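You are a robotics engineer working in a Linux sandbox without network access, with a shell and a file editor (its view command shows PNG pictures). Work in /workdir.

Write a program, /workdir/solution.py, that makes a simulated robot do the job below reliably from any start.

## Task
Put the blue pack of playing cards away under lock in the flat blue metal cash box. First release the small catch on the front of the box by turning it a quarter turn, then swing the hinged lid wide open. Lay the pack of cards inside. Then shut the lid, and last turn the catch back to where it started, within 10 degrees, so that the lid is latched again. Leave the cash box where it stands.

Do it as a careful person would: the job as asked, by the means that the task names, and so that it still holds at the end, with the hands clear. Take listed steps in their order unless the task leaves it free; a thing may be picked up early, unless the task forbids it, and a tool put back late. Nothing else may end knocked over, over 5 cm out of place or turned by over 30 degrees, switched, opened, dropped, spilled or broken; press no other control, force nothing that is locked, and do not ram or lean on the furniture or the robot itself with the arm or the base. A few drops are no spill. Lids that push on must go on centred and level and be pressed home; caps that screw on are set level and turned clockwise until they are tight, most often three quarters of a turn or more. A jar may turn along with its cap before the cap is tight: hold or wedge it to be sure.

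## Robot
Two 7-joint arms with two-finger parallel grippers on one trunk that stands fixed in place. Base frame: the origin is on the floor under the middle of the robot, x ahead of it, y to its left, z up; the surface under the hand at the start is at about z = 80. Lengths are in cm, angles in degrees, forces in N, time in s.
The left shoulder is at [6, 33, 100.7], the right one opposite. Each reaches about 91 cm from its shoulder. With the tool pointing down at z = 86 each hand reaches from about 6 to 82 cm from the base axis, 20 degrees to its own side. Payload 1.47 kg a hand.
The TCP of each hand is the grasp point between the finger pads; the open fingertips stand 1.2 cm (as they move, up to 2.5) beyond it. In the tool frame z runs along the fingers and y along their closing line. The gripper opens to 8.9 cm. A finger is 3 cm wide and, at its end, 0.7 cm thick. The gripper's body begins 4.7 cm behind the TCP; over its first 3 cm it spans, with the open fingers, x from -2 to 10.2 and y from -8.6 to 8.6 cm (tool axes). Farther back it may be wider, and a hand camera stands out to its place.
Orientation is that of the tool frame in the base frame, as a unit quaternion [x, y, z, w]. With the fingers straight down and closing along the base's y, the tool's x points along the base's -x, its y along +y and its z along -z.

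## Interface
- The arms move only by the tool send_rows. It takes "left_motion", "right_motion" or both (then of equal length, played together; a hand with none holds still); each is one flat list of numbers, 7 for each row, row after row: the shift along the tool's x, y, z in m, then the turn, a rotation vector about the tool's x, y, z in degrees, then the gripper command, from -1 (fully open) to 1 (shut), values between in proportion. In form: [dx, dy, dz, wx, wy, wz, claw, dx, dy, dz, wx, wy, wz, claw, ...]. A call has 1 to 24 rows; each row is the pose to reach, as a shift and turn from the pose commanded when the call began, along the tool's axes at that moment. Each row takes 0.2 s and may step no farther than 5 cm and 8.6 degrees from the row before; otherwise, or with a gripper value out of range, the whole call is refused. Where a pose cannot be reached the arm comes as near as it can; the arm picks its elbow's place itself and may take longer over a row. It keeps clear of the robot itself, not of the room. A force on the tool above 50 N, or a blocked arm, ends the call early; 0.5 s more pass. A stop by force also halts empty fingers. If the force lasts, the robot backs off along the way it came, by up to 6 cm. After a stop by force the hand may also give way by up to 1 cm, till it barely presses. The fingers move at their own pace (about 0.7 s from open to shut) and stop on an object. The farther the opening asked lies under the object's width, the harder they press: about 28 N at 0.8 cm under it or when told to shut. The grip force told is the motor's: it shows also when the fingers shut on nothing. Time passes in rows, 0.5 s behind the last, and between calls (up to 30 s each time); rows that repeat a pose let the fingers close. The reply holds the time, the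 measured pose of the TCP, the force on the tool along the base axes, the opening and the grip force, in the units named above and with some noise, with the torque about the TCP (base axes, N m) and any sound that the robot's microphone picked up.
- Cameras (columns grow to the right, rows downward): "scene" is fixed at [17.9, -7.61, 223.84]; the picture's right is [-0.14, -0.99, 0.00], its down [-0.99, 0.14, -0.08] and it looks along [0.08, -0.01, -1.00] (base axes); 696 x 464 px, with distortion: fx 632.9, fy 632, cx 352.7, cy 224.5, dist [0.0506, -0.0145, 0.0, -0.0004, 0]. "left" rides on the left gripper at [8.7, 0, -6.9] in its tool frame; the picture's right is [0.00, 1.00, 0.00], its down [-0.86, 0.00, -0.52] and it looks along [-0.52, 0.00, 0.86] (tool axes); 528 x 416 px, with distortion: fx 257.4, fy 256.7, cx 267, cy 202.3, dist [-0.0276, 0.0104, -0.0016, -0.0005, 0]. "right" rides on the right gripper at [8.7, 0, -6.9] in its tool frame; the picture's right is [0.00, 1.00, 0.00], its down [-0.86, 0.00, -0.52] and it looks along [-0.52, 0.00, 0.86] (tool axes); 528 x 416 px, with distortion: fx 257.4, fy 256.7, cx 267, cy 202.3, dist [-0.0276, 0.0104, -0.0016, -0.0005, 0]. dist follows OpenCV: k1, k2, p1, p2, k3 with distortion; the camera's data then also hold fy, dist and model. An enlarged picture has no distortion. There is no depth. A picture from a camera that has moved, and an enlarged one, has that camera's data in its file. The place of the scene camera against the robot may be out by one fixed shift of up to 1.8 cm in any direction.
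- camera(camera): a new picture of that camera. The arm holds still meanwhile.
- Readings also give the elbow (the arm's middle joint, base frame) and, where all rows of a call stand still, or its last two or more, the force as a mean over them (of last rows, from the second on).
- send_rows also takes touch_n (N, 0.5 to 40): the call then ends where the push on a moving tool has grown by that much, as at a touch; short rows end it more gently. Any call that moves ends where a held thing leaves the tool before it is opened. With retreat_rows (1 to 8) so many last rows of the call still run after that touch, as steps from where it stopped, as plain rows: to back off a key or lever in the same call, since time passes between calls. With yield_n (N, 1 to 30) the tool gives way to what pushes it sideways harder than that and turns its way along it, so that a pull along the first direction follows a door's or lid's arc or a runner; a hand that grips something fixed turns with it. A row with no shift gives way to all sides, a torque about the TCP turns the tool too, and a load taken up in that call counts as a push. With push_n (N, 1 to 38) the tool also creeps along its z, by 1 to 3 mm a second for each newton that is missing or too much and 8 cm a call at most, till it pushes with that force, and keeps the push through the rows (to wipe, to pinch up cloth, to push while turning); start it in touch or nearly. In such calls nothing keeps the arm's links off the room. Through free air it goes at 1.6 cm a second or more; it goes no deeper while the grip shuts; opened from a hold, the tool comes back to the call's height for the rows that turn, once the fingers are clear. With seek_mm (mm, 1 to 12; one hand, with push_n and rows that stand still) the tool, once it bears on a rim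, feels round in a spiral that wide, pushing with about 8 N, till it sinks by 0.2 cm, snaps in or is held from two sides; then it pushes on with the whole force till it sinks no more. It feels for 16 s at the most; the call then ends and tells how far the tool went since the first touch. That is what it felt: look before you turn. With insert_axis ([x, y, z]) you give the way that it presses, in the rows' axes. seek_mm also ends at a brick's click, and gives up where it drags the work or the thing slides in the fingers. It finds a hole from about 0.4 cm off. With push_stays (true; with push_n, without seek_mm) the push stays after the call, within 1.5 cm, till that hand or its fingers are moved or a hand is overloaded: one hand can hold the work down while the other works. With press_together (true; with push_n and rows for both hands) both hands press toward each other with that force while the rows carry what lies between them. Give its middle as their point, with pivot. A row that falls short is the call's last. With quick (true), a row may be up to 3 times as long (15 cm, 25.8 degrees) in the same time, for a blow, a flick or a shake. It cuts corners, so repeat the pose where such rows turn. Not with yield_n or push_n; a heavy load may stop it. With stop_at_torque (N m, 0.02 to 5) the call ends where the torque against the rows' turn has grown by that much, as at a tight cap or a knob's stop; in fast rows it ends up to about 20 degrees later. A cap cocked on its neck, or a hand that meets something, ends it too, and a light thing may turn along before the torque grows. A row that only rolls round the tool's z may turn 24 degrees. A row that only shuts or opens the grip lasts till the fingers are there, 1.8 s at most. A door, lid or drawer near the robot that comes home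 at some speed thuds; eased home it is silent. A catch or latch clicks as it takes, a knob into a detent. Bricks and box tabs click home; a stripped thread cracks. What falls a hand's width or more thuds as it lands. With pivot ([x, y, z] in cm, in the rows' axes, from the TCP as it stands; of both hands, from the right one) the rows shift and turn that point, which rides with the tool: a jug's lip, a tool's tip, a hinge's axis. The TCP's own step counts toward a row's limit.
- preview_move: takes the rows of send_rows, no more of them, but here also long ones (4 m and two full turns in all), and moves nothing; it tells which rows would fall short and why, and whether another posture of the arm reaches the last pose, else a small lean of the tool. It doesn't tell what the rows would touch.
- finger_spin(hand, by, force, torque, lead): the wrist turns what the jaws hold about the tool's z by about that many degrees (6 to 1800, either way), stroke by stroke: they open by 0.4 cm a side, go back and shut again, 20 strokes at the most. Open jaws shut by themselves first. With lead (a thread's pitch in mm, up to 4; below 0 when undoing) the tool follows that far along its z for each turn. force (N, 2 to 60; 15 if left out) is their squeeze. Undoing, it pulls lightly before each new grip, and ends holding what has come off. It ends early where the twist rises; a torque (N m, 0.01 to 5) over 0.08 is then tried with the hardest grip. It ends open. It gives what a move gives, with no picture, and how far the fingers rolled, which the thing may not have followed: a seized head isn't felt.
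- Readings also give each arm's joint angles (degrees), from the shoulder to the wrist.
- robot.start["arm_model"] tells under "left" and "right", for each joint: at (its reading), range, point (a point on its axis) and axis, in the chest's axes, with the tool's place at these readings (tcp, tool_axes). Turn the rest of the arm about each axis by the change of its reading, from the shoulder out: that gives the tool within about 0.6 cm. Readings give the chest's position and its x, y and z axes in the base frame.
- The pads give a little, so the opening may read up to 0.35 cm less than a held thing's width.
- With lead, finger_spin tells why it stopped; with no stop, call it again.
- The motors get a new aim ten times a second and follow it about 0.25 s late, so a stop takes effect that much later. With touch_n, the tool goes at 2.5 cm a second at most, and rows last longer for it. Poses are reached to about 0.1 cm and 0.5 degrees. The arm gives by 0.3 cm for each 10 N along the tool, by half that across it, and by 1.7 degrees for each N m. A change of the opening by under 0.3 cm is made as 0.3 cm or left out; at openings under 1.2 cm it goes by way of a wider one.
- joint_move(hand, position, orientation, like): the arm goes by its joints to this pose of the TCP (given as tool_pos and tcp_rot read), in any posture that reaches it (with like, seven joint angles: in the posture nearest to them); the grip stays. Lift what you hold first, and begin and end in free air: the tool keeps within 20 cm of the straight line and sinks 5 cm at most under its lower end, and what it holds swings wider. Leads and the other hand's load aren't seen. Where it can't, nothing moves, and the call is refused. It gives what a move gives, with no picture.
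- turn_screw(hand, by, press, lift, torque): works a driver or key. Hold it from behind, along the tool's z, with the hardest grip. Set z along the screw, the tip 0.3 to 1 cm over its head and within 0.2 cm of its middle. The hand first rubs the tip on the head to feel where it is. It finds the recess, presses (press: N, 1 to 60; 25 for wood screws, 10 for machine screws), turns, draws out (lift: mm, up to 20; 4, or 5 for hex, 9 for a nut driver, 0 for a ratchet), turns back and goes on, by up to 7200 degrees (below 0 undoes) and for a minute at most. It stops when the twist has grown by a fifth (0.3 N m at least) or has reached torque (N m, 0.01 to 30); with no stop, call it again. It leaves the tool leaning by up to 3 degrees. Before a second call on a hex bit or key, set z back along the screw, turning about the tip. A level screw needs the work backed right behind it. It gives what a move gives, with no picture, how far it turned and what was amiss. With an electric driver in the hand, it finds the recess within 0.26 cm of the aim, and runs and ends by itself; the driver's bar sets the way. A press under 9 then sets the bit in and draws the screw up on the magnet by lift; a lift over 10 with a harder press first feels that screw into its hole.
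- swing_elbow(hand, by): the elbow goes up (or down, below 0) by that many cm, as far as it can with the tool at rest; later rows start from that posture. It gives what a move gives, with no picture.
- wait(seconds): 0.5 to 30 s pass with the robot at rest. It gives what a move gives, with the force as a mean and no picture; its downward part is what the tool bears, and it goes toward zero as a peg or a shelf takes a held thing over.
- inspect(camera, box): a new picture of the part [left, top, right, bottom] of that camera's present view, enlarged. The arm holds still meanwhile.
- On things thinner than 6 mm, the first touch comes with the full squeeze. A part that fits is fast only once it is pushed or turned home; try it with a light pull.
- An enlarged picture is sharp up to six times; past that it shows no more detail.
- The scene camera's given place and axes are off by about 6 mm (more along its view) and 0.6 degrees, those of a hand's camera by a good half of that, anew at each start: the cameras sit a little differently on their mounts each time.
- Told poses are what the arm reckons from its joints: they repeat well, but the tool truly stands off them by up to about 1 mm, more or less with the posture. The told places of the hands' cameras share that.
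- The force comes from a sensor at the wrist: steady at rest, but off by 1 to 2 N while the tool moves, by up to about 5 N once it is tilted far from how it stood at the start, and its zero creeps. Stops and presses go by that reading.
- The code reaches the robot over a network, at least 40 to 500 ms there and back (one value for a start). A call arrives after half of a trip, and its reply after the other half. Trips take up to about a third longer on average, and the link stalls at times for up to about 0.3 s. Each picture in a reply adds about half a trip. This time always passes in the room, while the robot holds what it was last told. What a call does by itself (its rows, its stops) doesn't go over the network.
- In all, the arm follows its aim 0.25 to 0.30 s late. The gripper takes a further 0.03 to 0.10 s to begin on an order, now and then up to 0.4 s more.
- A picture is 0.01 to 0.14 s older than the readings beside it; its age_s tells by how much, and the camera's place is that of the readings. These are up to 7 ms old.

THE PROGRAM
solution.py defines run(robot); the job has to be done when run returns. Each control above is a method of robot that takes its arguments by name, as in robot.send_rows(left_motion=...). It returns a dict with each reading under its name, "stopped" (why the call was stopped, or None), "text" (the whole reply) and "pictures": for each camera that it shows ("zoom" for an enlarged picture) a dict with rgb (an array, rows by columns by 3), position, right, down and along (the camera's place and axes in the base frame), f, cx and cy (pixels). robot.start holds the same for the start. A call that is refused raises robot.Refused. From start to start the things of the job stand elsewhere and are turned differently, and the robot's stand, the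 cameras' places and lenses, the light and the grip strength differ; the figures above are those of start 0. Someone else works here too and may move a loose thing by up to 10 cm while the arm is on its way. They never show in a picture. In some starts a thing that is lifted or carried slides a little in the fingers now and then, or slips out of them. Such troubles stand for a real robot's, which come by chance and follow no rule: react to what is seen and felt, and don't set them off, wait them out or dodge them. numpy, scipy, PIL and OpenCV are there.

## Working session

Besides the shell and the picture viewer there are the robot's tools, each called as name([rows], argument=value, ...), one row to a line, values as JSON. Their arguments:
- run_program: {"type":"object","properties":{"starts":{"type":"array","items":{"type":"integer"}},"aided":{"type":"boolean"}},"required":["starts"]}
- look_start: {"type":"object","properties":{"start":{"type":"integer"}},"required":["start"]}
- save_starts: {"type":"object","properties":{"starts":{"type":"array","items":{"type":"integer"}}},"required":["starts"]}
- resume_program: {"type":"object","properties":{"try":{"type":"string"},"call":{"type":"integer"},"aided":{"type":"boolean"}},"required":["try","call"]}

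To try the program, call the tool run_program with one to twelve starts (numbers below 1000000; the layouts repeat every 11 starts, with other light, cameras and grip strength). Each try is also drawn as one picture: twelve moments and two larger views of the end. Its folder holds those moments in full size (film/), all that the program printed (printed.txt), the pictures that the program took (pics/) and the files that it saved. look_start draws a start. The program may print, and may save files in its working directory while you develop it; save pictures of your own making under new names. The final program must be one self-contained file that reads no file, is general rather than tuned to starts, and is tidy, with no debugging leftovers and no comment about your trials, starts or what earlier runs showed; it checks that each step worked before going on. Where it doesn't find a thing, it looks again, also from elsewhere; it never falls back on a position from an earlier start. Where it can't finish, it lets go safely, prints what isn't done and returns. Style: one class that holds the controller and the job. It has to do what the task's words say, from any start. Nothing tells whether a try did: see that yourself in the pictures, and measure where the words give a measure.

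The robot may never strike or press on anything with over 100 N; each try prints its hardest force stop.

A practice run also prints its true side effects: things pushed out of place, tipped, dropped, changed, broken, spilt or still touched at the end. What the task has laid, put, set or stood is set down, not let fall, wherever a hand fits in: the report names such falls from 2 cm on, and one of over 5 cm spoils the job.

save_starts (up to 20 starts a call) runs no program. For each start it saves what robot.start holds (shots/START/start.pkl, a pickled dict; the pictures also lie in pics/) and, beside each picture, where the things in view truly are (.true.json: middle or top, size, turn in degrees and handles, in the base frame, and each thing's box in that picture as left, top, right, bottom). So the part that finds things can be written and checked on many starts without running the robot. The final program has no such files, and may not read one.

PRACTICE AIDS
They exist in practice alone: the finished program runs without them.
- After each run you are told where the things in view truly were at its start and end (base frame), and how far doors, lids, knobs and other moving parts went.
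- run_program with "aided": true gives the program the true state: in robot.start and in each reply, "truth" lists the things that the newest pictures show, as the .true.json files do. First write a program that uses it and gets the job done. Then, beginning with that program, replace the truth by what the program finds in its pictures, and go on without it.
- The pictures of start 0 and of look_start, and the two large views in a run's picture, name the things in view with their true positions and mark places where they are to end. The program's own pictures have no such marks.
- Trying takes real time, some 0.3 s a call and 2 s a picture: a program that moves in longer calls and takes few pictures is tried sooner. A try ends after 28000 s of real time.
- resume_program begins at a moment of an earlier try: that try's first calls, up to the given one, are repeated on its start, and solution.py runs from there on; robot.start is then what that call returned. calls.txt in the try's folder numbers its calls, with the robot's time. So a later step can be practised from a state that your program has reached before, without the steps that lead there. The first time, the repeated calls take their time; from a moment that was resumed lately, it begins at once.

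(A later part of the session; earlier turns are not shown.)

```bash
    def sample(image, pixels):
        """The image's values at the pixels; NaN outside it."""
        places = pixels.reshape(len(pixels), -1, 2).clip(-1e4, 1e4).astype(np.float32)
        values = cv2.remap(image, places, None, cv2.INTER_LINEAR, borderValue=(np.nan,) * 3)
        return values.reshape(pixels.shape[:-1] + image.shape[2:])

    def colours(self, view, points):
        return self.sample(view["rgb"], self.pixels(view, self.sight(self.camera(view), points)))

    # ------------------------------------------------------------------ the cash box

    @property
    def table(self):
        return self.box[2] + BODY[2, 0]

    @property
    def lid_angle(self):
        return self.box[4]

    def box_frame(self, box=None):
        x, y, z, yaw, _ = self.box if box is None else box
        return shift(x, y, z) @ turn("z", yaw)

    def lid_frame(self, angle, box=None):
        return self.box_frame(box) @ shift(*HINGE) @ turn("y", angle) @ shift(*-HINGE)

    def box_corners(self, box):
        """The corners of body, lid and lip, eight each."""
        lid = self.lid_frame(box[4], box)
        return np.array([transform(self.box_frame(box), corners(BODY)),
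                         transform(lid, corners(LID)), transform(lid, corners(LIP))])

    def outline(self, view, camera, parts):
        """Points of the box's outline, as blends of its corners, and their outward directions."""
        sights = self.sight(camera, parts)
        hulls = [cv2.convexHull(part.astype(np.float32), returnPoints=False)[:, 0] for part in sights]
        blends, normals, sides = [], [], []
        for index, hull in enumerate(hulls):
            starts, edges = sights[index, hull], sights[index, np.roll(hull, -1)] - sights[index, hull]
            lengths = np.linalg.norm(edges, axis=1)
            outward = edges[:, ::-1] * [1, -1] / lengths[:, None]
            sides.append((outward, np.sum(starts * outward, axis=1)))
            for first, second, length, normal in zip(hull, np.roll(hull, -1), lengths, outward):
                count = min(int(length * view["f"] / 4), 150)
                blend = np.zeros((count,) + parts.shape[:2])
                blend[:, index, second] = (np.arange(count) + 0.5) / max(count, 1)
                blend[:, index, first] = 1 - blend[:, index, second]
                blends.append(blend)
                normals.append(np.tile(normal, (count, 1)))
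        blends, normals = np.concatenate(blends), np.concatenate(normals)
        points = np.tensordot(blends, parts, 2)
        beyond = self.sight(camera, points) + normals * 1.5 / view["f"]
        free = np.all([(beyond @ outward.T > offset).any(axis=1) for outward, offset in sides], axis=0)
        if camera[2, 3] < self.table + 1.5:  # the table's edge hides the foot of the box
            free &= points[:, 2] > self.table + 0.3
        return blends[free], normals[free]

    def trace_outline(self, view, camera, parts, reach):
        """Looks across the expected outline, `reach` pixels each way, for where the blue ends."""
        blends, normals = self.outline(view, camera, parts)
        if not len(blends):
            return blends, normals, np.zeros((0, 2)), np.zeros(0, bool)
        expected = self.pixels(view, self.sight(camera, np.tensordot(blends, parts, 2)))
        offsets = np.arange(-reach - 3, reach + 3.1, 0.5)
        across = expected[:, None] + offsets[:, None] * normals[:, None]
        along = (normals[:, ::-1] * [1, -1])[:, None]
        profile = np.mean([self.sample(view["rgb"], across + side * along) for side in (-1, 0, 1)], axis=0)
        inner, outer = profile[:, 1:-11], profile[:, 11:-1]
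        contrast = np.linalg.norm(profile[:, 7:-3] - profile[:, 3:-7], axis=2)
        before, here, after = contrast[:, :-2], contrast[:, 1:-1], contrast[:, 2:]
        drop = blueness(inner) - blueness(outer)
        edge = (here >= before) & (here >= after) & (drop > 0.12) & (blueness(outer) < 0.15)
        score = np.where(edge & (outer.max(axis=2) > 38), here * drop, 0)
        best = np.arange(len(score)), score.argmax(axis=1)
        found = score[best] > 3
        peak = 0.25 * (after - before)[best] / np.maximum((2 * here - before - after)[best], 1e-6)
        seen = expected + np.where(found, offsets[best[1] + 6] + peak, 0)[:, None] * normals
        visible = found | (outer[:, 2 * reach].max(axis=1) > 38)  # neither off the picture nor on a finger
        return blends[visible], normals[visible], seen[visible], found[visible]

    def fit_box(self, views, box, spread, mount_spread=(1e-4,) * 6):
        """Fits the box, and the cameras' mounts if they are left free, to its outline in the views.

        The result is kept only if enough of the outline bears it out in both level directions.
        """
        def cameras(state):
            mounts = {LEFT: state[5:11], RIGHT: state[11:]}
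            return [self.camera(view, mounts[view["hand"]]) for view in views]

        def errors(state):
            parts = self.box_corners(state[:5])
            return np.concatenate([
                np.sum((self.pixels(view, self.sight(camera, np.tensordot(blends, parts, 2))) - seen) * normals, axis=1)
                for view, camera, (blends, normals, seen, _) in zip(views, cameras(state), traces)])

        state = guess = np.concatenate([box, self.mount[LEFT], self.mount[RIGHT]])
        for reach in (18, 12, 8, 5, 3, 2, 2):
            traces = [self.trace_outline(view, camera, self.box_corners(state[:5]), reach)
                      for view, camera in zip(views, cameras(state))]
            found = np.concatenate([trace[3] for trace in traces])
            if found.sum() < 20:
                return False
            state, slopes = improve(errors, state, guess, np.concatenate([spread, mount_spread, mount_spread]),
                                    found / 4, max(reach / 4, 0.5))
        bearing = np.square(slopes[:, :2])
        support = bearing[found & (np.abs(errors(state)) < 1.5)].sum(axis=0) / bearing.sum(axis=0)
        if support.min() < 0.3:
            return False
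        self.box, self.mount = state[:5], {LEFT: state[5:11], RIGHT: state[11:]}
        return True

    def spot_box(self, views):
        """The best guess at the box from pictures alone: a blue rectangle of its size, facing the robot."""
        top = self.box[2] + (LID if self.lid_angle < 10 else BODY)[2, 1]
        blue = np.fmin.reduce([blueness(self.colours(view, at_height(MAP, top))) for view in views])
        blue = np.nan_to_num(np.clip((blue - 0.14) / 0.06, -1, 1)).astype(np.float32)
        patch = at_height(np.stack(np.mgrid[-18:18.1:CELL, -18:18.1:CELL], axis=-1), 0)
        half = np.ptp(LID[:2], axis=1) / 2
        guesses = []
        for yaw in range(-40, 41, 4):
            outside = (np.abs(transform(turn("z", -yaw), patch)[..., :2]) - half).max(axis=-1)
            shape = (outside < 0) * 1.0 - ((outside > 0) & (outside < 3))
            score = cv2.filter2D(blue, -1, shape, borderType=cv2.BORDER_CONSTANT)
            x, y = MAP.reshape(-1, 2)[score.argmax()] - half[0] * turn("z", yaw)[:2, 0]
            guesses.append((score.max(), [x, y, self.box[2], yaw, self.lid_angle]))
        return np.array(max(guesses)[1])

    def find_box(self):
        for views in self.searches():
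            if self.fit_box(views, self.spot_box(views), [3, 3, 0.5, 5, 1]):
                return
        raise RuntimeError("the cash box was not found")

    def track_box(self, hand, lid_angle=None):
        """Corrects the box's pose by a new picture; given a guess, it measures the lid's angle too."""
        box = np.append(self.box[:4], self.lid_angle if lid_angle is None else lid_angle)
        return self.fit_box([self.look(hand)], box, [1, 1, 0.05, 2, 1e-3 if lid_angle is None else 3])

    def survey(self):
        """Finds the box and looks at it from many sides, which also shows how the cameras sit."""
        for _ in range(TRIES):
            self.find_box()
            views = self.overview()
            top = transform(self.box_frame(), [BOX_MIDDLE, 0, LID[2, 1]])
            for hand in (RIGHT, LEFT):
                views += [self.look_at(hand, top, heading * SIDE[hand], pitch, 28)
                          for heading, pitch in ((90, 90), (45, 85), (0, 90), (0, 60))]
                self.park(hand)
            box = np.array([*self.box[:2], TABLE_HEIGHT - BODY[2, 0], self.box[3], 0])
            if self.fit_box(views, box, [3, 3, 0.2, 5, 1e-3], MOUNT_SPREAD):
                self.find_wall(views)
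                return
        raise RuntimeError("the cash box could not be measured")

    def find_wall(self, views):
        """The table ends, and the wall begins, at the sharpest straight fall in brightness behind the box."""
        plane = np.stack(np.mgrid[22:60:CELL, -30:30], axis=-1)
        points = transform(self.box_frame(), at_height(plane, BODY[2, 0]))
        light = np.log(np.hstack([self.colours(view, points).mean(axis=-1) for view in views]) + 5)
        fall = np.ma.median(np.ma.masked_invalid(light[:-2] - light[2:]), axis=1).filled(0)
        if fall.max() > 0.05:
            self.wall = plane[fall.argmax() + 1, 0, 0]

    # ------------------------------------------------------------------ the pack

    def spot_pack(self, views):
        """Seeks the pack's print at the table's height and on the lid; gives its match, pose and view."""
        cell, fine = 0.25, 4
        plane = np.stack(np.mgrid[22:88:cell, -52:52:cell], axis=-1)
        patch = at_height(np.stack(np.mgrid[-97.5:98, -97.5:98], axis=-1) * cell / fine, 0)
        floors = [self.table] + ([self.box[2] + LID[2, 1]] if self.lid_angle < 10 else [])
        layers = [(view, floor + PACK_THICKNESS) for view in views for floor in floors]
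        images = [np.nan_to_num(-blueness(self.colours(view, at_height(plane, z)))) for view, z in layers]
        best = (0, np.eye(4), views[0])
        for yaw in range(0, 360, 8):
            x, y, _ = np.moveaxis(transform(turn("z", -yaw), patch), -1, 0)
            face = ((np.abs(x) < 3.1) & (np.abs(y) < 4.4))[fine // 2::fine, fine // 2::fine]
            shape = cv2.resize(cv2.GaussianBlur(pack_print(x, y), (0, 0), 2.5), face.shape, interpolation=cv2.INTER_AREA)
            shape = (shape - shape[face].mean()) * face / shape[face].std() / face.sum()
            for (view, z), image in zip(layers, images):
                mean, square = (cv2.filter2D(values, -1, face / face.sum()) for values in (image, image * image))
                match = cv2.filter2D(image, -1, shape) / np.sqrt(np.abs(square - mean * mean) + 0.03 ** 2)
                match[mean > -0.05] = 0
                if match.max() > best[0]:
                    best = (match.max(), shift(*plane.reshape(-1, 2)[match.argmax()], z) @ turn("z", yaw), view)
        return best

    def fit_pack(self, pose, views, spread):
        """Fits the pack's pose to its print; gives the pose and how well each view matches."""
        cell = 0.08
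        face = at_height(np.stack(np.mgrid[-3.12:3.13:cell, -4.4:4.41:cell], axis=-1), 0)
        printed = pack_print(face[..., 0], face[..., 1])

        def plain(image):
            image = cv2.GaussianBlur(image, (0, 0), blur / cell)[::2, ::2].ravel()
            return (image - image.mean()) / np.hypot(image.std(), 0.01)

        def moved(state):
            return pose @ screw(state * [1, 1, 1, 10, 10, 10])

        def seen(state):
            points = transform(moved(state), face)
            return np.array([plain(np.nan_to_num(-blueness(self.colours(view, points)))) for view in views])

        state = np.zeros(6)
        for blur in (0.5, 0.5, 0.5, 0.35, 0.35, 0.25, 0.25, 0.15, 0.15, 0.15):
            model = plain(printed)
            state, _ = improve(lambda trial: (seen(trial) - model).ravel(), state, np.zeros(6),
                               np.divide(spread, [1, 1, 1, 10, 10, 10]), 0.05, 1.0)
        return moved(state), seen(state) @ model / len(model)

    def check_pack(self, hand, pose, spread):
        """The pack's pose by a new picture, or None if it is no longer near the given one."""
        pose, (match,) = self.fit_pack(pose, [self.look(hand)], spread)
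        return pose if match > PRINT_MATCH else None

    def find_pack(self):
        """Finds the pack and maps what stands around it; gives the hand to take it with and its pose."""
        loose = [1, 1, 1, 20, 20, 10]
        for views in self.searches():
            _, pose, view = self.spot_pack(views)
            pose, (match,) = self.fit_pack(pose, [view], loose)
            if match < PRINT_MATCH:
                continue
            hand = LEFT if pose[1, 3] > max(self.box[1], 0) + 6 else RIGHT
            self.park(LEFT if hand == RIGHT else RIGHT)
            views = views + [self.look_at(hand, [x, pose[1, 3] + dy * SIDE[hand], self.table], 0, pitch, distance)
                             for x, dy, pitch, distance in ((pose[0, 3], 12, 70, 44), (pose[0, 3], -10, 70, 44),
                                                            (min(pose[0, 3], 56), 0, 88, 38))]
            fits = [self.fit_pack(pose, [view], loose) for view in views]
            clear = [view for view, (_, (match,)) in zip(views, fits) if match > PRINT_MATCH]
            if len(clear) > 1:
                pose, matches = self.fit_pack(max(fits, key=lambda fit: fit[1][0])[0], clear, loose)
                if matches[-1] > PRINT_MATCH:
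                    self.map_obstacles(views, pose)
                    return hand, pose
        raise RuntimeError("the pack of cards was not found")

    def is_inside(self, pack):
        """Whether the pack lies within the box's walls and wholly under their rim."""
        points = transform(between(self.box_frame(), pack), corners(PACK))
        return bool(np.all(points[:, :2] > BODY[:2, 0] - 0.3) and np.all(points[:, :2] < BODY[:2, 1] + 0.3)
                    and points[:, 2].max() < BODY[2, 1] - 0.5)

    # ------------------------------------------------------------------ planning

    def map_obstacles(self, views, pack):
        """How high other things stand: as high as every view shows something coloured there."""
        known = [*self.box_corners(self.box), transform(pack, corners(PACK))]
        shapes = []
        for view in views:
            rgb = cv2.GaussianBlur(view["rgb"], (0, 0), 1)
            coloured = (np.ptp(rgb, axis=2) / (rgb.max(axis=2) + 20) > 0.33).astype(np.uint8)
            shape = cv2.morphologyEx(coloured, cv2.MORPH_CLOSE, np.ones((5, 5), np.uint8)).astype(np.float32)
            hidden = np.zeros(shape.shape, np.uint8)
            for part in known:
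                outline = self.pixels(view, self.sight(self.camera(view), part)).clip(-1e4, 1e4)
                cv2.fillConvexPoly(hidden, cv2.convexHull(outline.round().astype(np.int32)), 1)
            rows, columns = np.indices(shape.shape)
            x, y = (columns - view["cx"]) / view["f"], (rows - view["cy"]) / view["f"]
            fingers = (y > 0.7) | ((y > 0.12) & (np.abs(x) > 0.3))
            shape[fingers | (cv2.dilate(hidden, np.ones((5, 5), np.uint8)) > 0)] = np.nan
            shapes.append(shape)
        standing = np.ones(MAP.shape[:2], bool)
        self.obstacles = np.zeros(MAP.shape[:2])
        for height in range(1, 20):
            points = at_height(MAP, self.table + height)
            votes = np.array([self.sample(shape, self.pixels(view, self.sight(self.camera(view), points)))
                              for view, shape in zip(views, shapes)])
            standing &= ~(votes < 0.5).any(axis=0) & ((votes >= 0.5).sum(axis=0) >= (2 if height == 1 else 1))
            self.obstacles[ndimage.binary_opening(standing, np.ones((3, 3)))] = self.table + height + 0.5

    @staticmethod
    def cells(points):
        index = np.round((points[..., :2] - MAP[0, 0]) / CELL).astype(int).clip(0, np.subtract(MAP.shape[:2], 1))
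        return index[..., 0], index[..., 1]

    def terrain(self, lid_angle, floor=0.0):
        """Height maps of all that rises above the floor, grown by each of the margins."""
        heights = self.obstacles.copy()
        walls = surface(BODY, 0.3)
        walls = walls[np.isclose(walls[:, :2, None], BODY[:2]).any(axis=(1, 2))]
        lock = surface([(-2, 2), (-2, 2), BODY[2]], 0.3)
        lid = np.vstack([surface(LID, 0.3), surface(LIP, 0.3)])
        points = np.vstack([transform(self.box_frame(), np.vstack([walls, lock])),
                            transform(self.lid_frame(lid_angle), lid)])
        np.maximum.at(heights, self.cells(points), points[:, 2])
        heights[transform(np.linalg.inv(self.box_frame()), at_height(MAP, 0))[..., 0] >= self.wall] = np.inf
        heights[heights < floor + 1] = 0
        grown = []
        for margin in MARGINS:
            size = 2 * round(margin / CELL) + 1
            grown.append(cv2.dilate(heights, cv2.getStructuringElement(cv2.MORPH_ELLIPSE, (size, size))) + margin)
        return grown

    def clearance(self, terrain, poses, shape):
        """The widest margin that the shape keeps at all the poses."""
        points = np.vstack([transform(pose, shape) for pose in poses])
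        cells = self.cells(points)
        return max([0.0] + [margin for margin, heights in zip(MARGINS, terrain)
                            if np.all(points[:, 2] > heights[cells])])

    @staticmethod
    def hand_shape(gap):
        """Points on the hand, in the tool frame."""
        half = gap / 2
        blocks = [[(-3.8, 3.8), (-5.4, 5.4), (-16, -4.6)], [(-5, 5), (-5, 5), (-28, -16)],
                  [(3.8, 11), (-1.5, 1.5), (-12, -7)], [(-6, -3.8), (-1.6, 1.6), (-12, -8.3)]]
        for outer, behind in ((half + 0.8, (1, 2)), (half + 1.3, (-2.5, 1)),
                              (half + 2.8, (-4.5, -2.5)), (6.5 + half / 2, (-9, -4.5))):
            blocks += [[(-1.5, 1.5), across, behind] for across in ((half, outer), (-outer, -half))]
        return np.vstack([surface(block, 1.5) for block in blocks])

    def route(self, hand, terrain, start, end, shape, lowest):
        """The lowest clear way that rises from start, goes across and comes to lie above end."""
        def raised(pose, z):
            return shift(z=z - transform(pose, shape)[:, 2].min()) @ pose

        beside = [transform(self.box_frame(), [x, SIDE[hand] * 22, 0]) for x in (BOX_MIDDLE, 3)]
        detours = [[]] + [[shift(*(spot - pose[:3, 3])) @ pose] for spot in beside for pose in (start, end)]
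        for lift, margin in itertools.product(np.arange(lowest, 28, 2.0), (1.5,)):
            for detour in detours:
                stations = [raised(pose, self.table + lift) for pose in (start, *detour, end)]
                poses = self.lines(hand, stations, 1.5)
                needed = min(margin, *(self.clearance(terrain, [pose], shape) for pose in (stations[0], stations[-1])))
                if self.clearance(terrain, poses, shape) >= max(needed, MARGINS[0]):
                    return stations
        return None

    def grasps(self, hand, pack, lid_angle):
        """Clear ways to take the pack across its width, best first: the tool's pose and the opening."""
        floor = transform(pack, corners(PACK))[:, 2].min()
        terrain = self.terrain(lid_angle, floor)
        ranked = []
        for opening in (FULL_GAP, 7.8):
            shape = self.hand_shape(opening)
            for flip, lean, offset in itertools.product((0, 180), (0, 15, -15, 30, -30, -42), (0, 1.5, -1.5, 2.8, -2.8)):
                rise = 1.96 * np.cos(np.radians(lean)) + 1.5 * abs(np.sin(np.radians(lean))) + 0.3
                pose = (pack @ turn("z", 90 + flip) @ shift(offset + 1.2 * np.sin(np.radians(lean)), 0, rise - PACK_THICKNESS)
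                        @ turn("y", 180 + lean))
                roll = SIDE[hand] * self.heading(hand, pose)
                lowest = transform(pose, shape[shape[:, 2] < -3])[:, 2].min()
                room = self.clearance(terrain, [pose], shape)
                if room and lowest > floor + 1.5 and pose[2, 2] < -0.6:
                    slant = np.degrees(np.arccos(min(1.0, -pose[2, 2])))
                    cost = (20 / room + 0.2 * slant + 1.5 * abs(offset) + 0.02 * abs(roll)
                            + 0.3 * max(0, -25 - roll, roll - 280) + 2 * (opening < FULL_GAP))
                    ranked.append((cost, len(ranked), pose, opening))
        return [(pose, opening) for _, _, pose, opening in sorted(ranked)]

    def resting_places(self, hand, held, inside):
        """Clear places for the held pack, best first, in the box or on the table beside it."""
        shape = np.vstack([self.hand_shape(7.8), transform(held, surface(PACK, 1.0))])
        terrains = [self.terrain(angle) for angle in {self.lid_angle, LID_OPEN}]
        spots = [(BOX_MIDDLE, 0), (BOX_MIDDLE, 3)] if inside else [(BOX_MIDDLE, 21), (BOX_MIDDLE, 23), (12, 23)]
        ranked = []
        for (x, y), yaw in itertools.product(spots, range(0, 360, 15)):
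            place = self.box_frame() @ shift(x, y * SIDE[hand], BODY[2, 0] + PACK_THICKNESS + 0.15 * inside) @ turn("z", yaw)
            pose = place @ np.linalg.inv(held)
            roll = SIDE[hand] * self.heading(hand, pose)
            room = min(self.clearance(terrain, [pose], shape) for terrain in terrains)
            if room and -20 < roll < 280:
                change = abs(self.heading(hand, pose) - self.heading(hand, self.aim[hand]))
                ranked.append((20 / room + 0.02 * change + 0.01 * abs(roll) + 0.1 * y, len(ranked), place))
        return [place for _, _, place in sorted(ranked)]

    # ------------------------------------------------------------------ handling the pack

    def holds_pack(self, hand):
        return abs(self.gap(hand) - PACK_WIDTH) < 0.6

    def rise(self, hand):
        """Takes an empty hand straight up, then back over all that stands on the table."""
        here = self.aim[hand]
        self.move(hand, shift(z=max(0, self.table + 16 - here[2, 3])) @ here)
        over = shift(min(here[0, 3], self.box[0] + 4), here[1, 3], self.table + 30) @ turn("y", 180)
        stations = self.route(hand, self.terrain(self.lid_angle), self.aim[hand], over, self.hand_shape(FULL_GAP), 14)
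        self.move(hand, *(stations or []), over)
        self.grip(hand, FULL_GAP)

    def pick_up(self, hand, pack, grasps):
        """Takes the pack in the fingers; gives its pose in the tool frame, or None."""
        terrain = self.terrain(self.lid_angle)
        for grasp, opening in grasps[:12]:
            stations = self.route(hand, terrain, self.aim[hand], grasp, self.hand_shape(FULL_GAP), 16)
            if stations and self.in_reach(hand, self.lines(hand, [self.aim[hand], *stations[1:], grasp])):
                break
        else:
            return None
        self.move(hand, *stations)
        self.grip(hand, opening)
        held = between(grasp, pack)
        for height in (7, 3):
            arrived = self.move(hand, shift(z=height) @ grasp, step=0.5, touch_n=4)
            seen = self.check_pack(hand, pack, [1, 1, 0.05, 0.5, 0.5, 5]) if arrived else None
            if seen is None or np.linalg.norm(seen[:3, 3] - pack[:3, 3]) > 1:
                return None
            grasp = seen @ np.linalg.inv(held)
        if self.move(hand, grasp, step=0.4, touch_n=4):
            self.grip(hand, PACK_WIDTH - 0.9)
            if self.holds_pack(hand):
                return held
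        self.grip(hand, opening)
        return None

    def recheck_hold(self, hand, held):
        """Where the pack now sits in the fingers, or None if it has left them."""
        if not self.holds_pack(hand):
            return None
        seen = self.check_pack(hand, self.pose(hand) @ held, [0.2, 2, 1, 15, 2, 2])
        return held if seen is None else between(self.pose(hand), seen)

    def set_down(self, hand):
        """Lowers the pack till it bears on something, then opens the fingers."""
        here = self.aim[hand]
        lowest = shift(z=self.table + 1.4 - here[2, 3]) @ here
        for _ in range(TRIES):
            before = self.force(hand)[2]
            if not self.holds_pack(hand) or self.move(hand, lowest, step=0.2, touch_n=3):
                break
            if self.force(hand)[2] > before + 0.5 or self.aim[hand][2, 3] < self.table + 2.8:
                break
        self.grip(hand, 7.8)

    def carry(self, hand, held, inside):
        """Carries the held pack low to a clear place and sets it down there."""
        shape = np.vstack([self.hand_shape(7.8), transform(held, surface(PACK, 1.0))])
        terrain = self.terrain(self.lid_angle)
        for place in self.resting_places(hand, held, inside)[:12]:
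            end = place @ np.linalg.inv(held)
            stations = self.route(hand, terrain, self.aim[hand], end, shape, 7)
            if stations and self.in_reach(hand, self.lines(hand, [self.aim[hand], *stations, end])):
                break
        else:
            self.grip(hand, 7.8)
            return
        for station in stations:
            arrived = self.move(hand, station, step=1.5)
            held = self.recheck_hold(hand, held)
            if held is None or not arrived:
                break
        else:
            self.move(hand, shift(z=0.8) @ place @ np.linalg.inv(held), step=0.5, touch_n=4)
        self.set_down(hand)

    def stow_pack(self):
        """Opens the lid and lays the pack inside, fetching it first if the open lid would cover it."""
        for _ in range(4 * TRIES):
            hand, pack = self.find_pack()
            is_open = self.lid_angle > LID_OPEN - 10
            if is_open and self.is_inside(pack):
                return
            on_lid = not is_open and pack[2, 3] > self.box[2] + LID[2, 1]
            grasps = [] if on_lid else self.grasps(hand, pack, LID_OPEN)
            if bool(grasps) != is_open:
                self.swing_lid(LID_OPEN if grasps else LID_AJAR)
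                continue
            held = self.pick_up(hand, pack, grasps or self.grasps(hand, pack, self.lid_angle))
            if held is not None:
                self.carry(hand, held, inside=is_open)
            self.rise(hand)
        raise RuntimeError("the pack could not be laid in the box")

    # ------------------------------------------------------------------ handling catch and lid

    def front_pose(self):
        return self.box_frame() @ shift(-6, 0, 12) @ turn("y", 138)

    def wing_pose(self, angle, back=0.0):
        """The left hand on the catch's wing, nearly level, with a corner of the fingers leading."""
        return (self.box_frame() @ turn("x", -angle) @ shift(-0.55, 0, 1.0) @ turn("y", 109)
                @ shift(1.5, 0, -2.5 - back))

    def lip_ends_pose(self, angle):
        """The right hand on the two ends of the lid's lip, from above."""
        return self.lid_frame(angle) @ shift(-0.25, 0, 3.1) @ turn("y", 172) @ shift(1.5, 0, -1.85)

    def lip_pose(self, angle, back=0.0):
        """The left hand round the lip; as the lid rises it leans to its shoulder as far as its reach needs."""
        def pose(lid_angle, lean, away):
            return (self.lid_frame(lid_angle) @ shift(-0.2 - away, 1.8, 3.9) @ turn("z", -lean)
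                    @ turn("y", 90) @ turn("z", -90) @ shift(1.5, 0, -2.5))

        for lean in range(12, 66, 2):
            shoulder = transform(np.linalg.inv(pose(LID_OPEN, lean, 3) @ shift(z=-24.7)), LEFT_SHOULDER)
            if np.hypot(shoulder[2], np.hypot(*shoulder[:2]) - 7.6) < 60:
                break
        return pose(angle, np.interp(angle, [50, LID_OPEN], [12, lean]), back)

    def over_lid_pose(self):
        return shift(-4, 8, 11) @ self.lip_pose(LID_OPEN)

    def come_to_front(self):
        """Brings the left hand before the box, in the posture for work on its front."""
        self.park(RIGHT)
        for _ in range(TRIES):
            self.take_posture(LEFT, self.front_pose(), FRONT_POSTURE)
            if self.track_box(LEFT):
                return
            self.find_box()
        raise RuntimeError("the front of the cash box could not be seen")

    def leave_front(self):
        """Lets go of wing or lip and takes the left hand back and up."""
        self.grip(LEFT, 2.8)
        self.move(LEFT, shift(*-4 * self.box_frame()[:3, 0]) @ self.aim[LEFT])
        self.move(LEFT, self.front_pose())

    def hold_catch(self, angle):
        """Takes the catch's wing, which stands at the given angle, between the left fingers."""
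        for _ in range(TRIES):
            self.come_to_front()
            self.move(LEFT, self.wing_pose(CATCH_SHUT, 4))
            seen = self.track_box(LEFT)
            self.grip(LEFT, 3)
            self.move(LEFT, *(self.wing_pose(step, 4) for step in np.linspace(CATCH_SHUT, angle, 4)))
            if seen and self.move(LEFT, self.wing_pose(angle), step=0.5, touch_n=3):
                if abs(self.grip(LEFT, 0) - WING_THICKNESS) < 0.3:
                    return
            self.leave_front()
        raise RuntimeError("the catch could not be gripped")

    def turn_catch(self, start, end):
        """Turns the catch and keeps hold of it; the flat wing in the shut fingers shows that it followed."""
        for _ in range(TRIES):
            self.hold_catch(start)
            self.follow(LEFT, [self.wing_pose(angle) for angle in np.linspace(start, end, 19)[1:]],
                        stop_at_torque=1.0)
            miss = between(self.wing_pose(CATCH_SHUT), self.pose(LEFT))
            start = np.linalg.norm(rotation_vector(miss))
            if abs(start - end) < 4 and abs(self.gap(LEFT) - WING_THICKNESS) < 0.3:
                return
            self.leave_front()
        raise RuntimeError("the catch does not turn")

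    def unsnap_lid(self):
        """While the left hand holds the box down by its catch, the right one lifts the lid out of its snap."""
        for _ in range(TRIES):
            self.move(RIGHT, shift(z=14) @ self.lip_ends_pose(0), shift(z=5) @ self.lip_ends_pose(0))
            if (self.track_box(RIGHT) and self.move(RIGHT, shift(z=2.5) @ self.lip_ends_pose(0))
                    and self.move(RIGHT, self.lip_ends_pose(0), step=0.4, touch_n=3)
                    and abs(self.grip(RIGHT, 0) - np.ptp(LIP[1])) < 0.5):
                angle = 0
                for goal in (5, 7, 9):
                    if not self.follow(RIGHT, [self.lip_ends_pose(step) for step in np.arange(angle, goal + 0.1, 0.5)], touch_n=25):
                        break
                    angle = goal
                    if abs(self.force(RIGHT)[2]) < 6:
                        break
                self.follow(RIGHT, self.line(RIGHT, self.aim[RIGHT], self.lip_ends_pose(LID_AJAR + 0.6), 0.2))
            self.grip(RIGHT, FULL_GAP)
            self.move(RIGHT, shift(z=6) @ self.lip_ends_pose(0))
            ajar = self.track_box(RIGHT, LID_AJAR / 2) and self.lid_angle > LID_AJAR / 2
            self.move(RIGHT, shift(z=16) @ self.lip_ends_pose(0))
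            if ajar:
                self.park(RIGHT)
                self.leave_front()
                return
        raise RuntimeError("the lid does not come free")

    def come_to_lip(self, sweep):
        """Brings the left hand before the lip, in a posture from which it reaches the whole sweep."""
        if self.lid_angle < LID_OPEN / 2:
            self.come_to_front()
        else:
            self.overview()
            for posture in LID_POSTURES:
                self.take_posture(LEFT, self.over_lid_pose(), posture)
                approach = self.line(LEFT, self.aim[LEFT], self.lip_pose(self.lid_angle, 4))
                if self.in_reach(LEFT, approach + [self.lip_pose(angle) for angle in sweep]):
                    break
        self.grip(LEFT, 2.6)
        return self.move(LEFT, self.lip_pose(self.lid_angle, 4)) and self.track_box(LEFT, self.lid_angle)

    def swing_lid(self, goal):
        """Swings the lid by its lip: wide open, down to rest ajar, or right home."""
        for _ in range(TRIES):
            last = min(max(goal, LID_AJAR + 0.6), LID_OPEN - 0.5)
            ready = self.come_to_lip(np.linspace(self.lid_angle, last, 20))
            if ready and goal > 0 and self.lid_angle < LID_AJAR / 2:
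                self.move(LEFT, self.front_pose())
                self.hold_catch(CATCH_OPEN)
                self.unsnap_lid()
                continue
            if (ready and self.move(LEFT, self.lip_pose(self.lid_angle), step=0.4, touch_n=3)
                    and abs(self.grip(LEFT, 0) - np.ptp(LIP[2])) < 0.3):
                self.grip(LEFT, 1.3)  # the lip is caged, so that it can swivel between the fingers
                self.sweep_lid(last)
                if goal == 0 and self.lid_angle == last:
                    self.press_home()
            self.grip(LEFT, 2.6)
            self.move(LEFT, self.lip_pose(self.lid_angle, 4))
            seen = self.track_box(LEFT, self.lid_angle)
            self.move(LEFT, self.front_pose() if self.lid_angle < LID_OPEN / 2 else self.over_lid_pose())
            if seen and abs(self.lid_angle - goal) < (5 if goal else LID_AJAR / 2):
                return
            if not seen:
                self.find_box()
        raise RuntimeError("the lid could not be swung " + ("open" if goal == LID_OPEN else "down"))

    def sweep_lid(self, goal):
        """Leads the caged lip round the hinge, easing in and out; if the arm is held up, it leads it back."""
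        start = self.lid_angle
        eased = (1 - np.cos(np.linspace(0, np.pi, 44))) / 2
        for end in (goal, start):
            for _ in range(2):
                poses = [self.lip_pose(angle) for angle in self.lid_angle + (end - self.lid_angle) * eased]
                if self.follow(LEFT, self.lines(LEFT, [self.aim[LEFT], *poses])):
                    self.box[4] = end
                    return
                angles = np.arange(0, LID_OPEN, 0.5)
                distances = [np.linalg.norm(self.lip_pose(angle)[:3, 3] - self.aim[LEFT][:3, 3]) for angle in angles]
                self.box[4] = angles[np.argmin(distances)]
                self.readings.update(self.robot.swing_elbow(hand=LEFT, by=15))

    def press_home(self):
        """Presses the lid down in small steps till it clicks or the hand bears on it firmly."""
        before = self.force(LEFT)[2]
        for angle in np.arange(2, -5, -0.5):
            self.follow(LEFT, [self.lip_pose(angle)] * 3)
            if "click" in self.readings["text"] or self.force(LEFT)[2] - before > 35:
                break
        self.follow(LEFT, self.line(LEFT, self.aim[LEFT], self.lip_pose(0), 0.3))
        self.box[4] = 0

    # ------------------------------------------------------------------ the job

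    def let_go(self):
        """Puts down what is held, opens the fingers and draws the hands back."""
        for hand in SIDE:
            if self.opening[hand] == PACK_WIDTH - 0.9:
                self.set_down(hand)
            self.grip(hand, min(FULL_GAP, self.gap(hand) + 2))
            self.move(hand, self.aim[hand] @ shift(z=-5), step=0.5, touch_n=5)

    def run(self):
        try:
            self.survey()
            self.turn_catch(CATCH_SHUT, CATCH_OPEN)
            self.todo.pop(0)
            self.unsnap_lid()
            self.stow_pack()
            self.todo.pop(0)
            self.swing_lid(0)
            self.todo.pop(0)
            self.turn_catch(CATCH_OPEN, CATCH_SHUT)
            self.todo.pop(0)
            self.leave_front()
            self.park(LEFT)
            print("The pack is locked away in the cash box.")
        except (RuntimeError, self.robot.Refused) as trouble:
            print(f"Stopped: {trouble}. Not done: {'; '.join(self.todo) or 'nothing'}.")
            self.let_go()


def run(robot):
    CashBoxJob(robot).run()
E
cat > dev.py <<'E'


# ---------------------------------------------------------------- development harness (logging only)
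import time as _time, traceback as _tb
np.set_printoptions(precision=2, suppress=True, linewidth=200)
_log = open('log.txt', 'w'); _depth = [0]; _truth = {}; _calls = [0]
def log(*a): print('  ' * _depth[0] + ' '.join(str(x) for x in a), file=_log, flush=True)
def _s(v):
    if isinstance(v, np.ndarray) and v.shape == (4, 4):
        return f'<{v[:3,3]} yaw {np.degrees(np.arctan2(v[1,0],v[0,0])):.1f} tilt {np.degrees(np.arccos(min(1,abs(v[2,2])))):.1f}>'
    if isinstance(v, dict): return 'view'
    if isinstance(v, (list, tuple)): return '[' + ','.join(_s(x) for x in v[:2 if len(v) > 6 else 6]) + (f'..{len(v)}' if len(v) > 6 else '') + ']'
    if isinstance(v, np.ndarray) and v.size > 12: return f'arr{v.shape}'
    if isinstance(v, (float, np.floating)): return f'{v:.2f}'
    return str(v)
class _Proxy:
    def __init__(s, r): s._r = r; s.start = r.start; s.Refused = r.Refused
    def __getattr__(s, name):
        def call(**kw):
            try: rep = getattr(s._r, name)(**kw)
            except s.Refused as e: log('REFUSED', name, e); raise
            _calls[0] += 1
            t = rep.get('truth')
            if t: _truth.update({x['name']: x for x in t} if isinstance(t, list) else t)
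            h = kw.get('hand') or ('left' if 'left_motion' in kw else 'right' if 'right_motion' in kw else None)
            extra = [l for l in rep['text'].split('\n') if l and not l.startswith(('left_', 'right_', 'time', 'chest', 'left joints', 'right joints'))]
            if name == 'preview_move': log(f'#{_calls[0]} preview', rep['text'][:200])
            elif h: log(f'#{_calls[0]}', name[:5], h[0], len(kw.get(h + '_motion', [])) // 7, rep[h + '_tool_pos'], 'F', rep[h + '_wrist_force'], 'gap', rep[h + '_finger_gap'], 'q', [int(v) for v in rep[h + '_joint angles']], '>>' + str(extra) if extra else '')
            else: log(f'#{_calls[0]}', name, kw)
            return rep
        return call
def _wrap(name):
    f = getattr(CashBoxJob, name)
    def g(self, *a, **k):
        quiet = name in ('fit_box', 'spot_box', 'spot_pack', 'fit_pack', 'grasps', 'resting_places', 'route', 'find_wall', 'map_obstacles')
        if not quiet: log('*', name, *map(_s, a)); _depth[0] += 1
        t = _time.process_time()
        try: r = f(self, *a, **k)
        finally:
            if not quiet: _depth[0] -= 1
        if name == 'fit_box':
            T = _truth.get('cash box catch', {}); Ld = _truth.get('cash box lid', {})
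            log('= fit_box', r, self.box, 'truth', T.get('pivot'), _truth.get('cash box', {}).get('yaw'), Ld.get('now'), 'catch', T.get('now'), self.mount if len(a) > 3 else '')
        elif name == 'find_wall': log('= wall', self.wall)
        elif name == 'map_obstacles':
            cv2.imwrite(f'map_{_calls[0]}.png', cv2.resize(np.clip((self.terrain(self.lid_angle)[0] - 80) * 10, 0, 255).astype(np.uint8)[::-1, ::-1], None, fx=2, fy=2, interpolation=0))
        elif r is not None:
            P = _truth.get('pack of cards', {})
            log('=', name, _s(r), f'({_time.process_time() - t:.1f}s)', ('truth', P.get('centre'), P.get('yaw'), P.get('tilt')) if name in ('find_pack', 'check_pack') else '')
        return r
    setattr(CashBoxJob, name, g)
for _n in ('fit_box spot_box spot_pack fit_pack grasps resting_places route find_wall map_obstacles survey find_box find_pack check_pack pick_up carry set_down rise '
           'hold_catch turn_catch unsnap_lid swing_lid sweep_lid press_home come_to_lip park let_go drag').split():
    if hasattr(CashBoxJob, _n): _wrap(_n)
def run(robot):
    try: CashBoxJob(_Proxy(robot)).run()
    except Exception: log(_tb.format_exc()); print(_tb.format_exc()[-600:])
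E
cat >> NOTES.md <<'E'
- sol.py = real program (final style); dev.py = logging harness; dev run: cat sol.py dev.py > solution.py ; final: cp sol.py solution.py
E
cat sol.py dev.py > solution.py; python3 -m pyflakes sol.py 2>&1 | head; python3 -c "import sol"
```

```text
python3.13: No module named pyflakes
```

run_program(starts=[7], aided=true)

```text
start 7: the program ran to its end; ended at 304 s after 178 calls; force stops 0; side effects: none; picture: runs/013_start7/film.png
truly, at the start (base frame, cm): cash box catch middle [36.5, 1.6, 83.3], turned to 0.0 degrees (shut 0.0, open 90.0); cash box lid middle [44.6, 1.5, 87.5], turned to -0.0 degrees (shut 0.0, open 105.0); pack of cards middle [52.7, -18.0, 80.9], turned 3.0 degrees; cash box middle [45.3, 1.5, 82.6], turned -90.0 degrees
truly, at the end (base frame, cm): cash box catch middle [36.8, 1.5, 83.3], turned to 0.0 degrees (shut 0.0, open 90.0); cash box lid middle [44.9, 1.3, 87.5], turned to -0.0 degrees (shut 0.0, open 105.0); ball of jute twine middle [52.0, 42.0, 83.7], turned 90.0 degrees; box lid middle [69.0, -20.0, 89.7], turned 90.0 degrees; cash box middle [45.6, 1.3, 82.6], turned -90.0 degrees
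truly, parts that move: cash box catch turns from 0 (shut) to 90 (open) degrees: 0 at the start, 0 to 90 on the way, 0 at the end; cash box lid turns from 0 (shut) to 105 (open) degrees: -0 at the start, -0 to 105 on the way, -0 at the end; right stock cupboard door turns from 0 (shut) to 108 (open) degrees: 0 at the start, 0 to 0 on the way, 0 at the end
The pack is locked away in the cash box.
```

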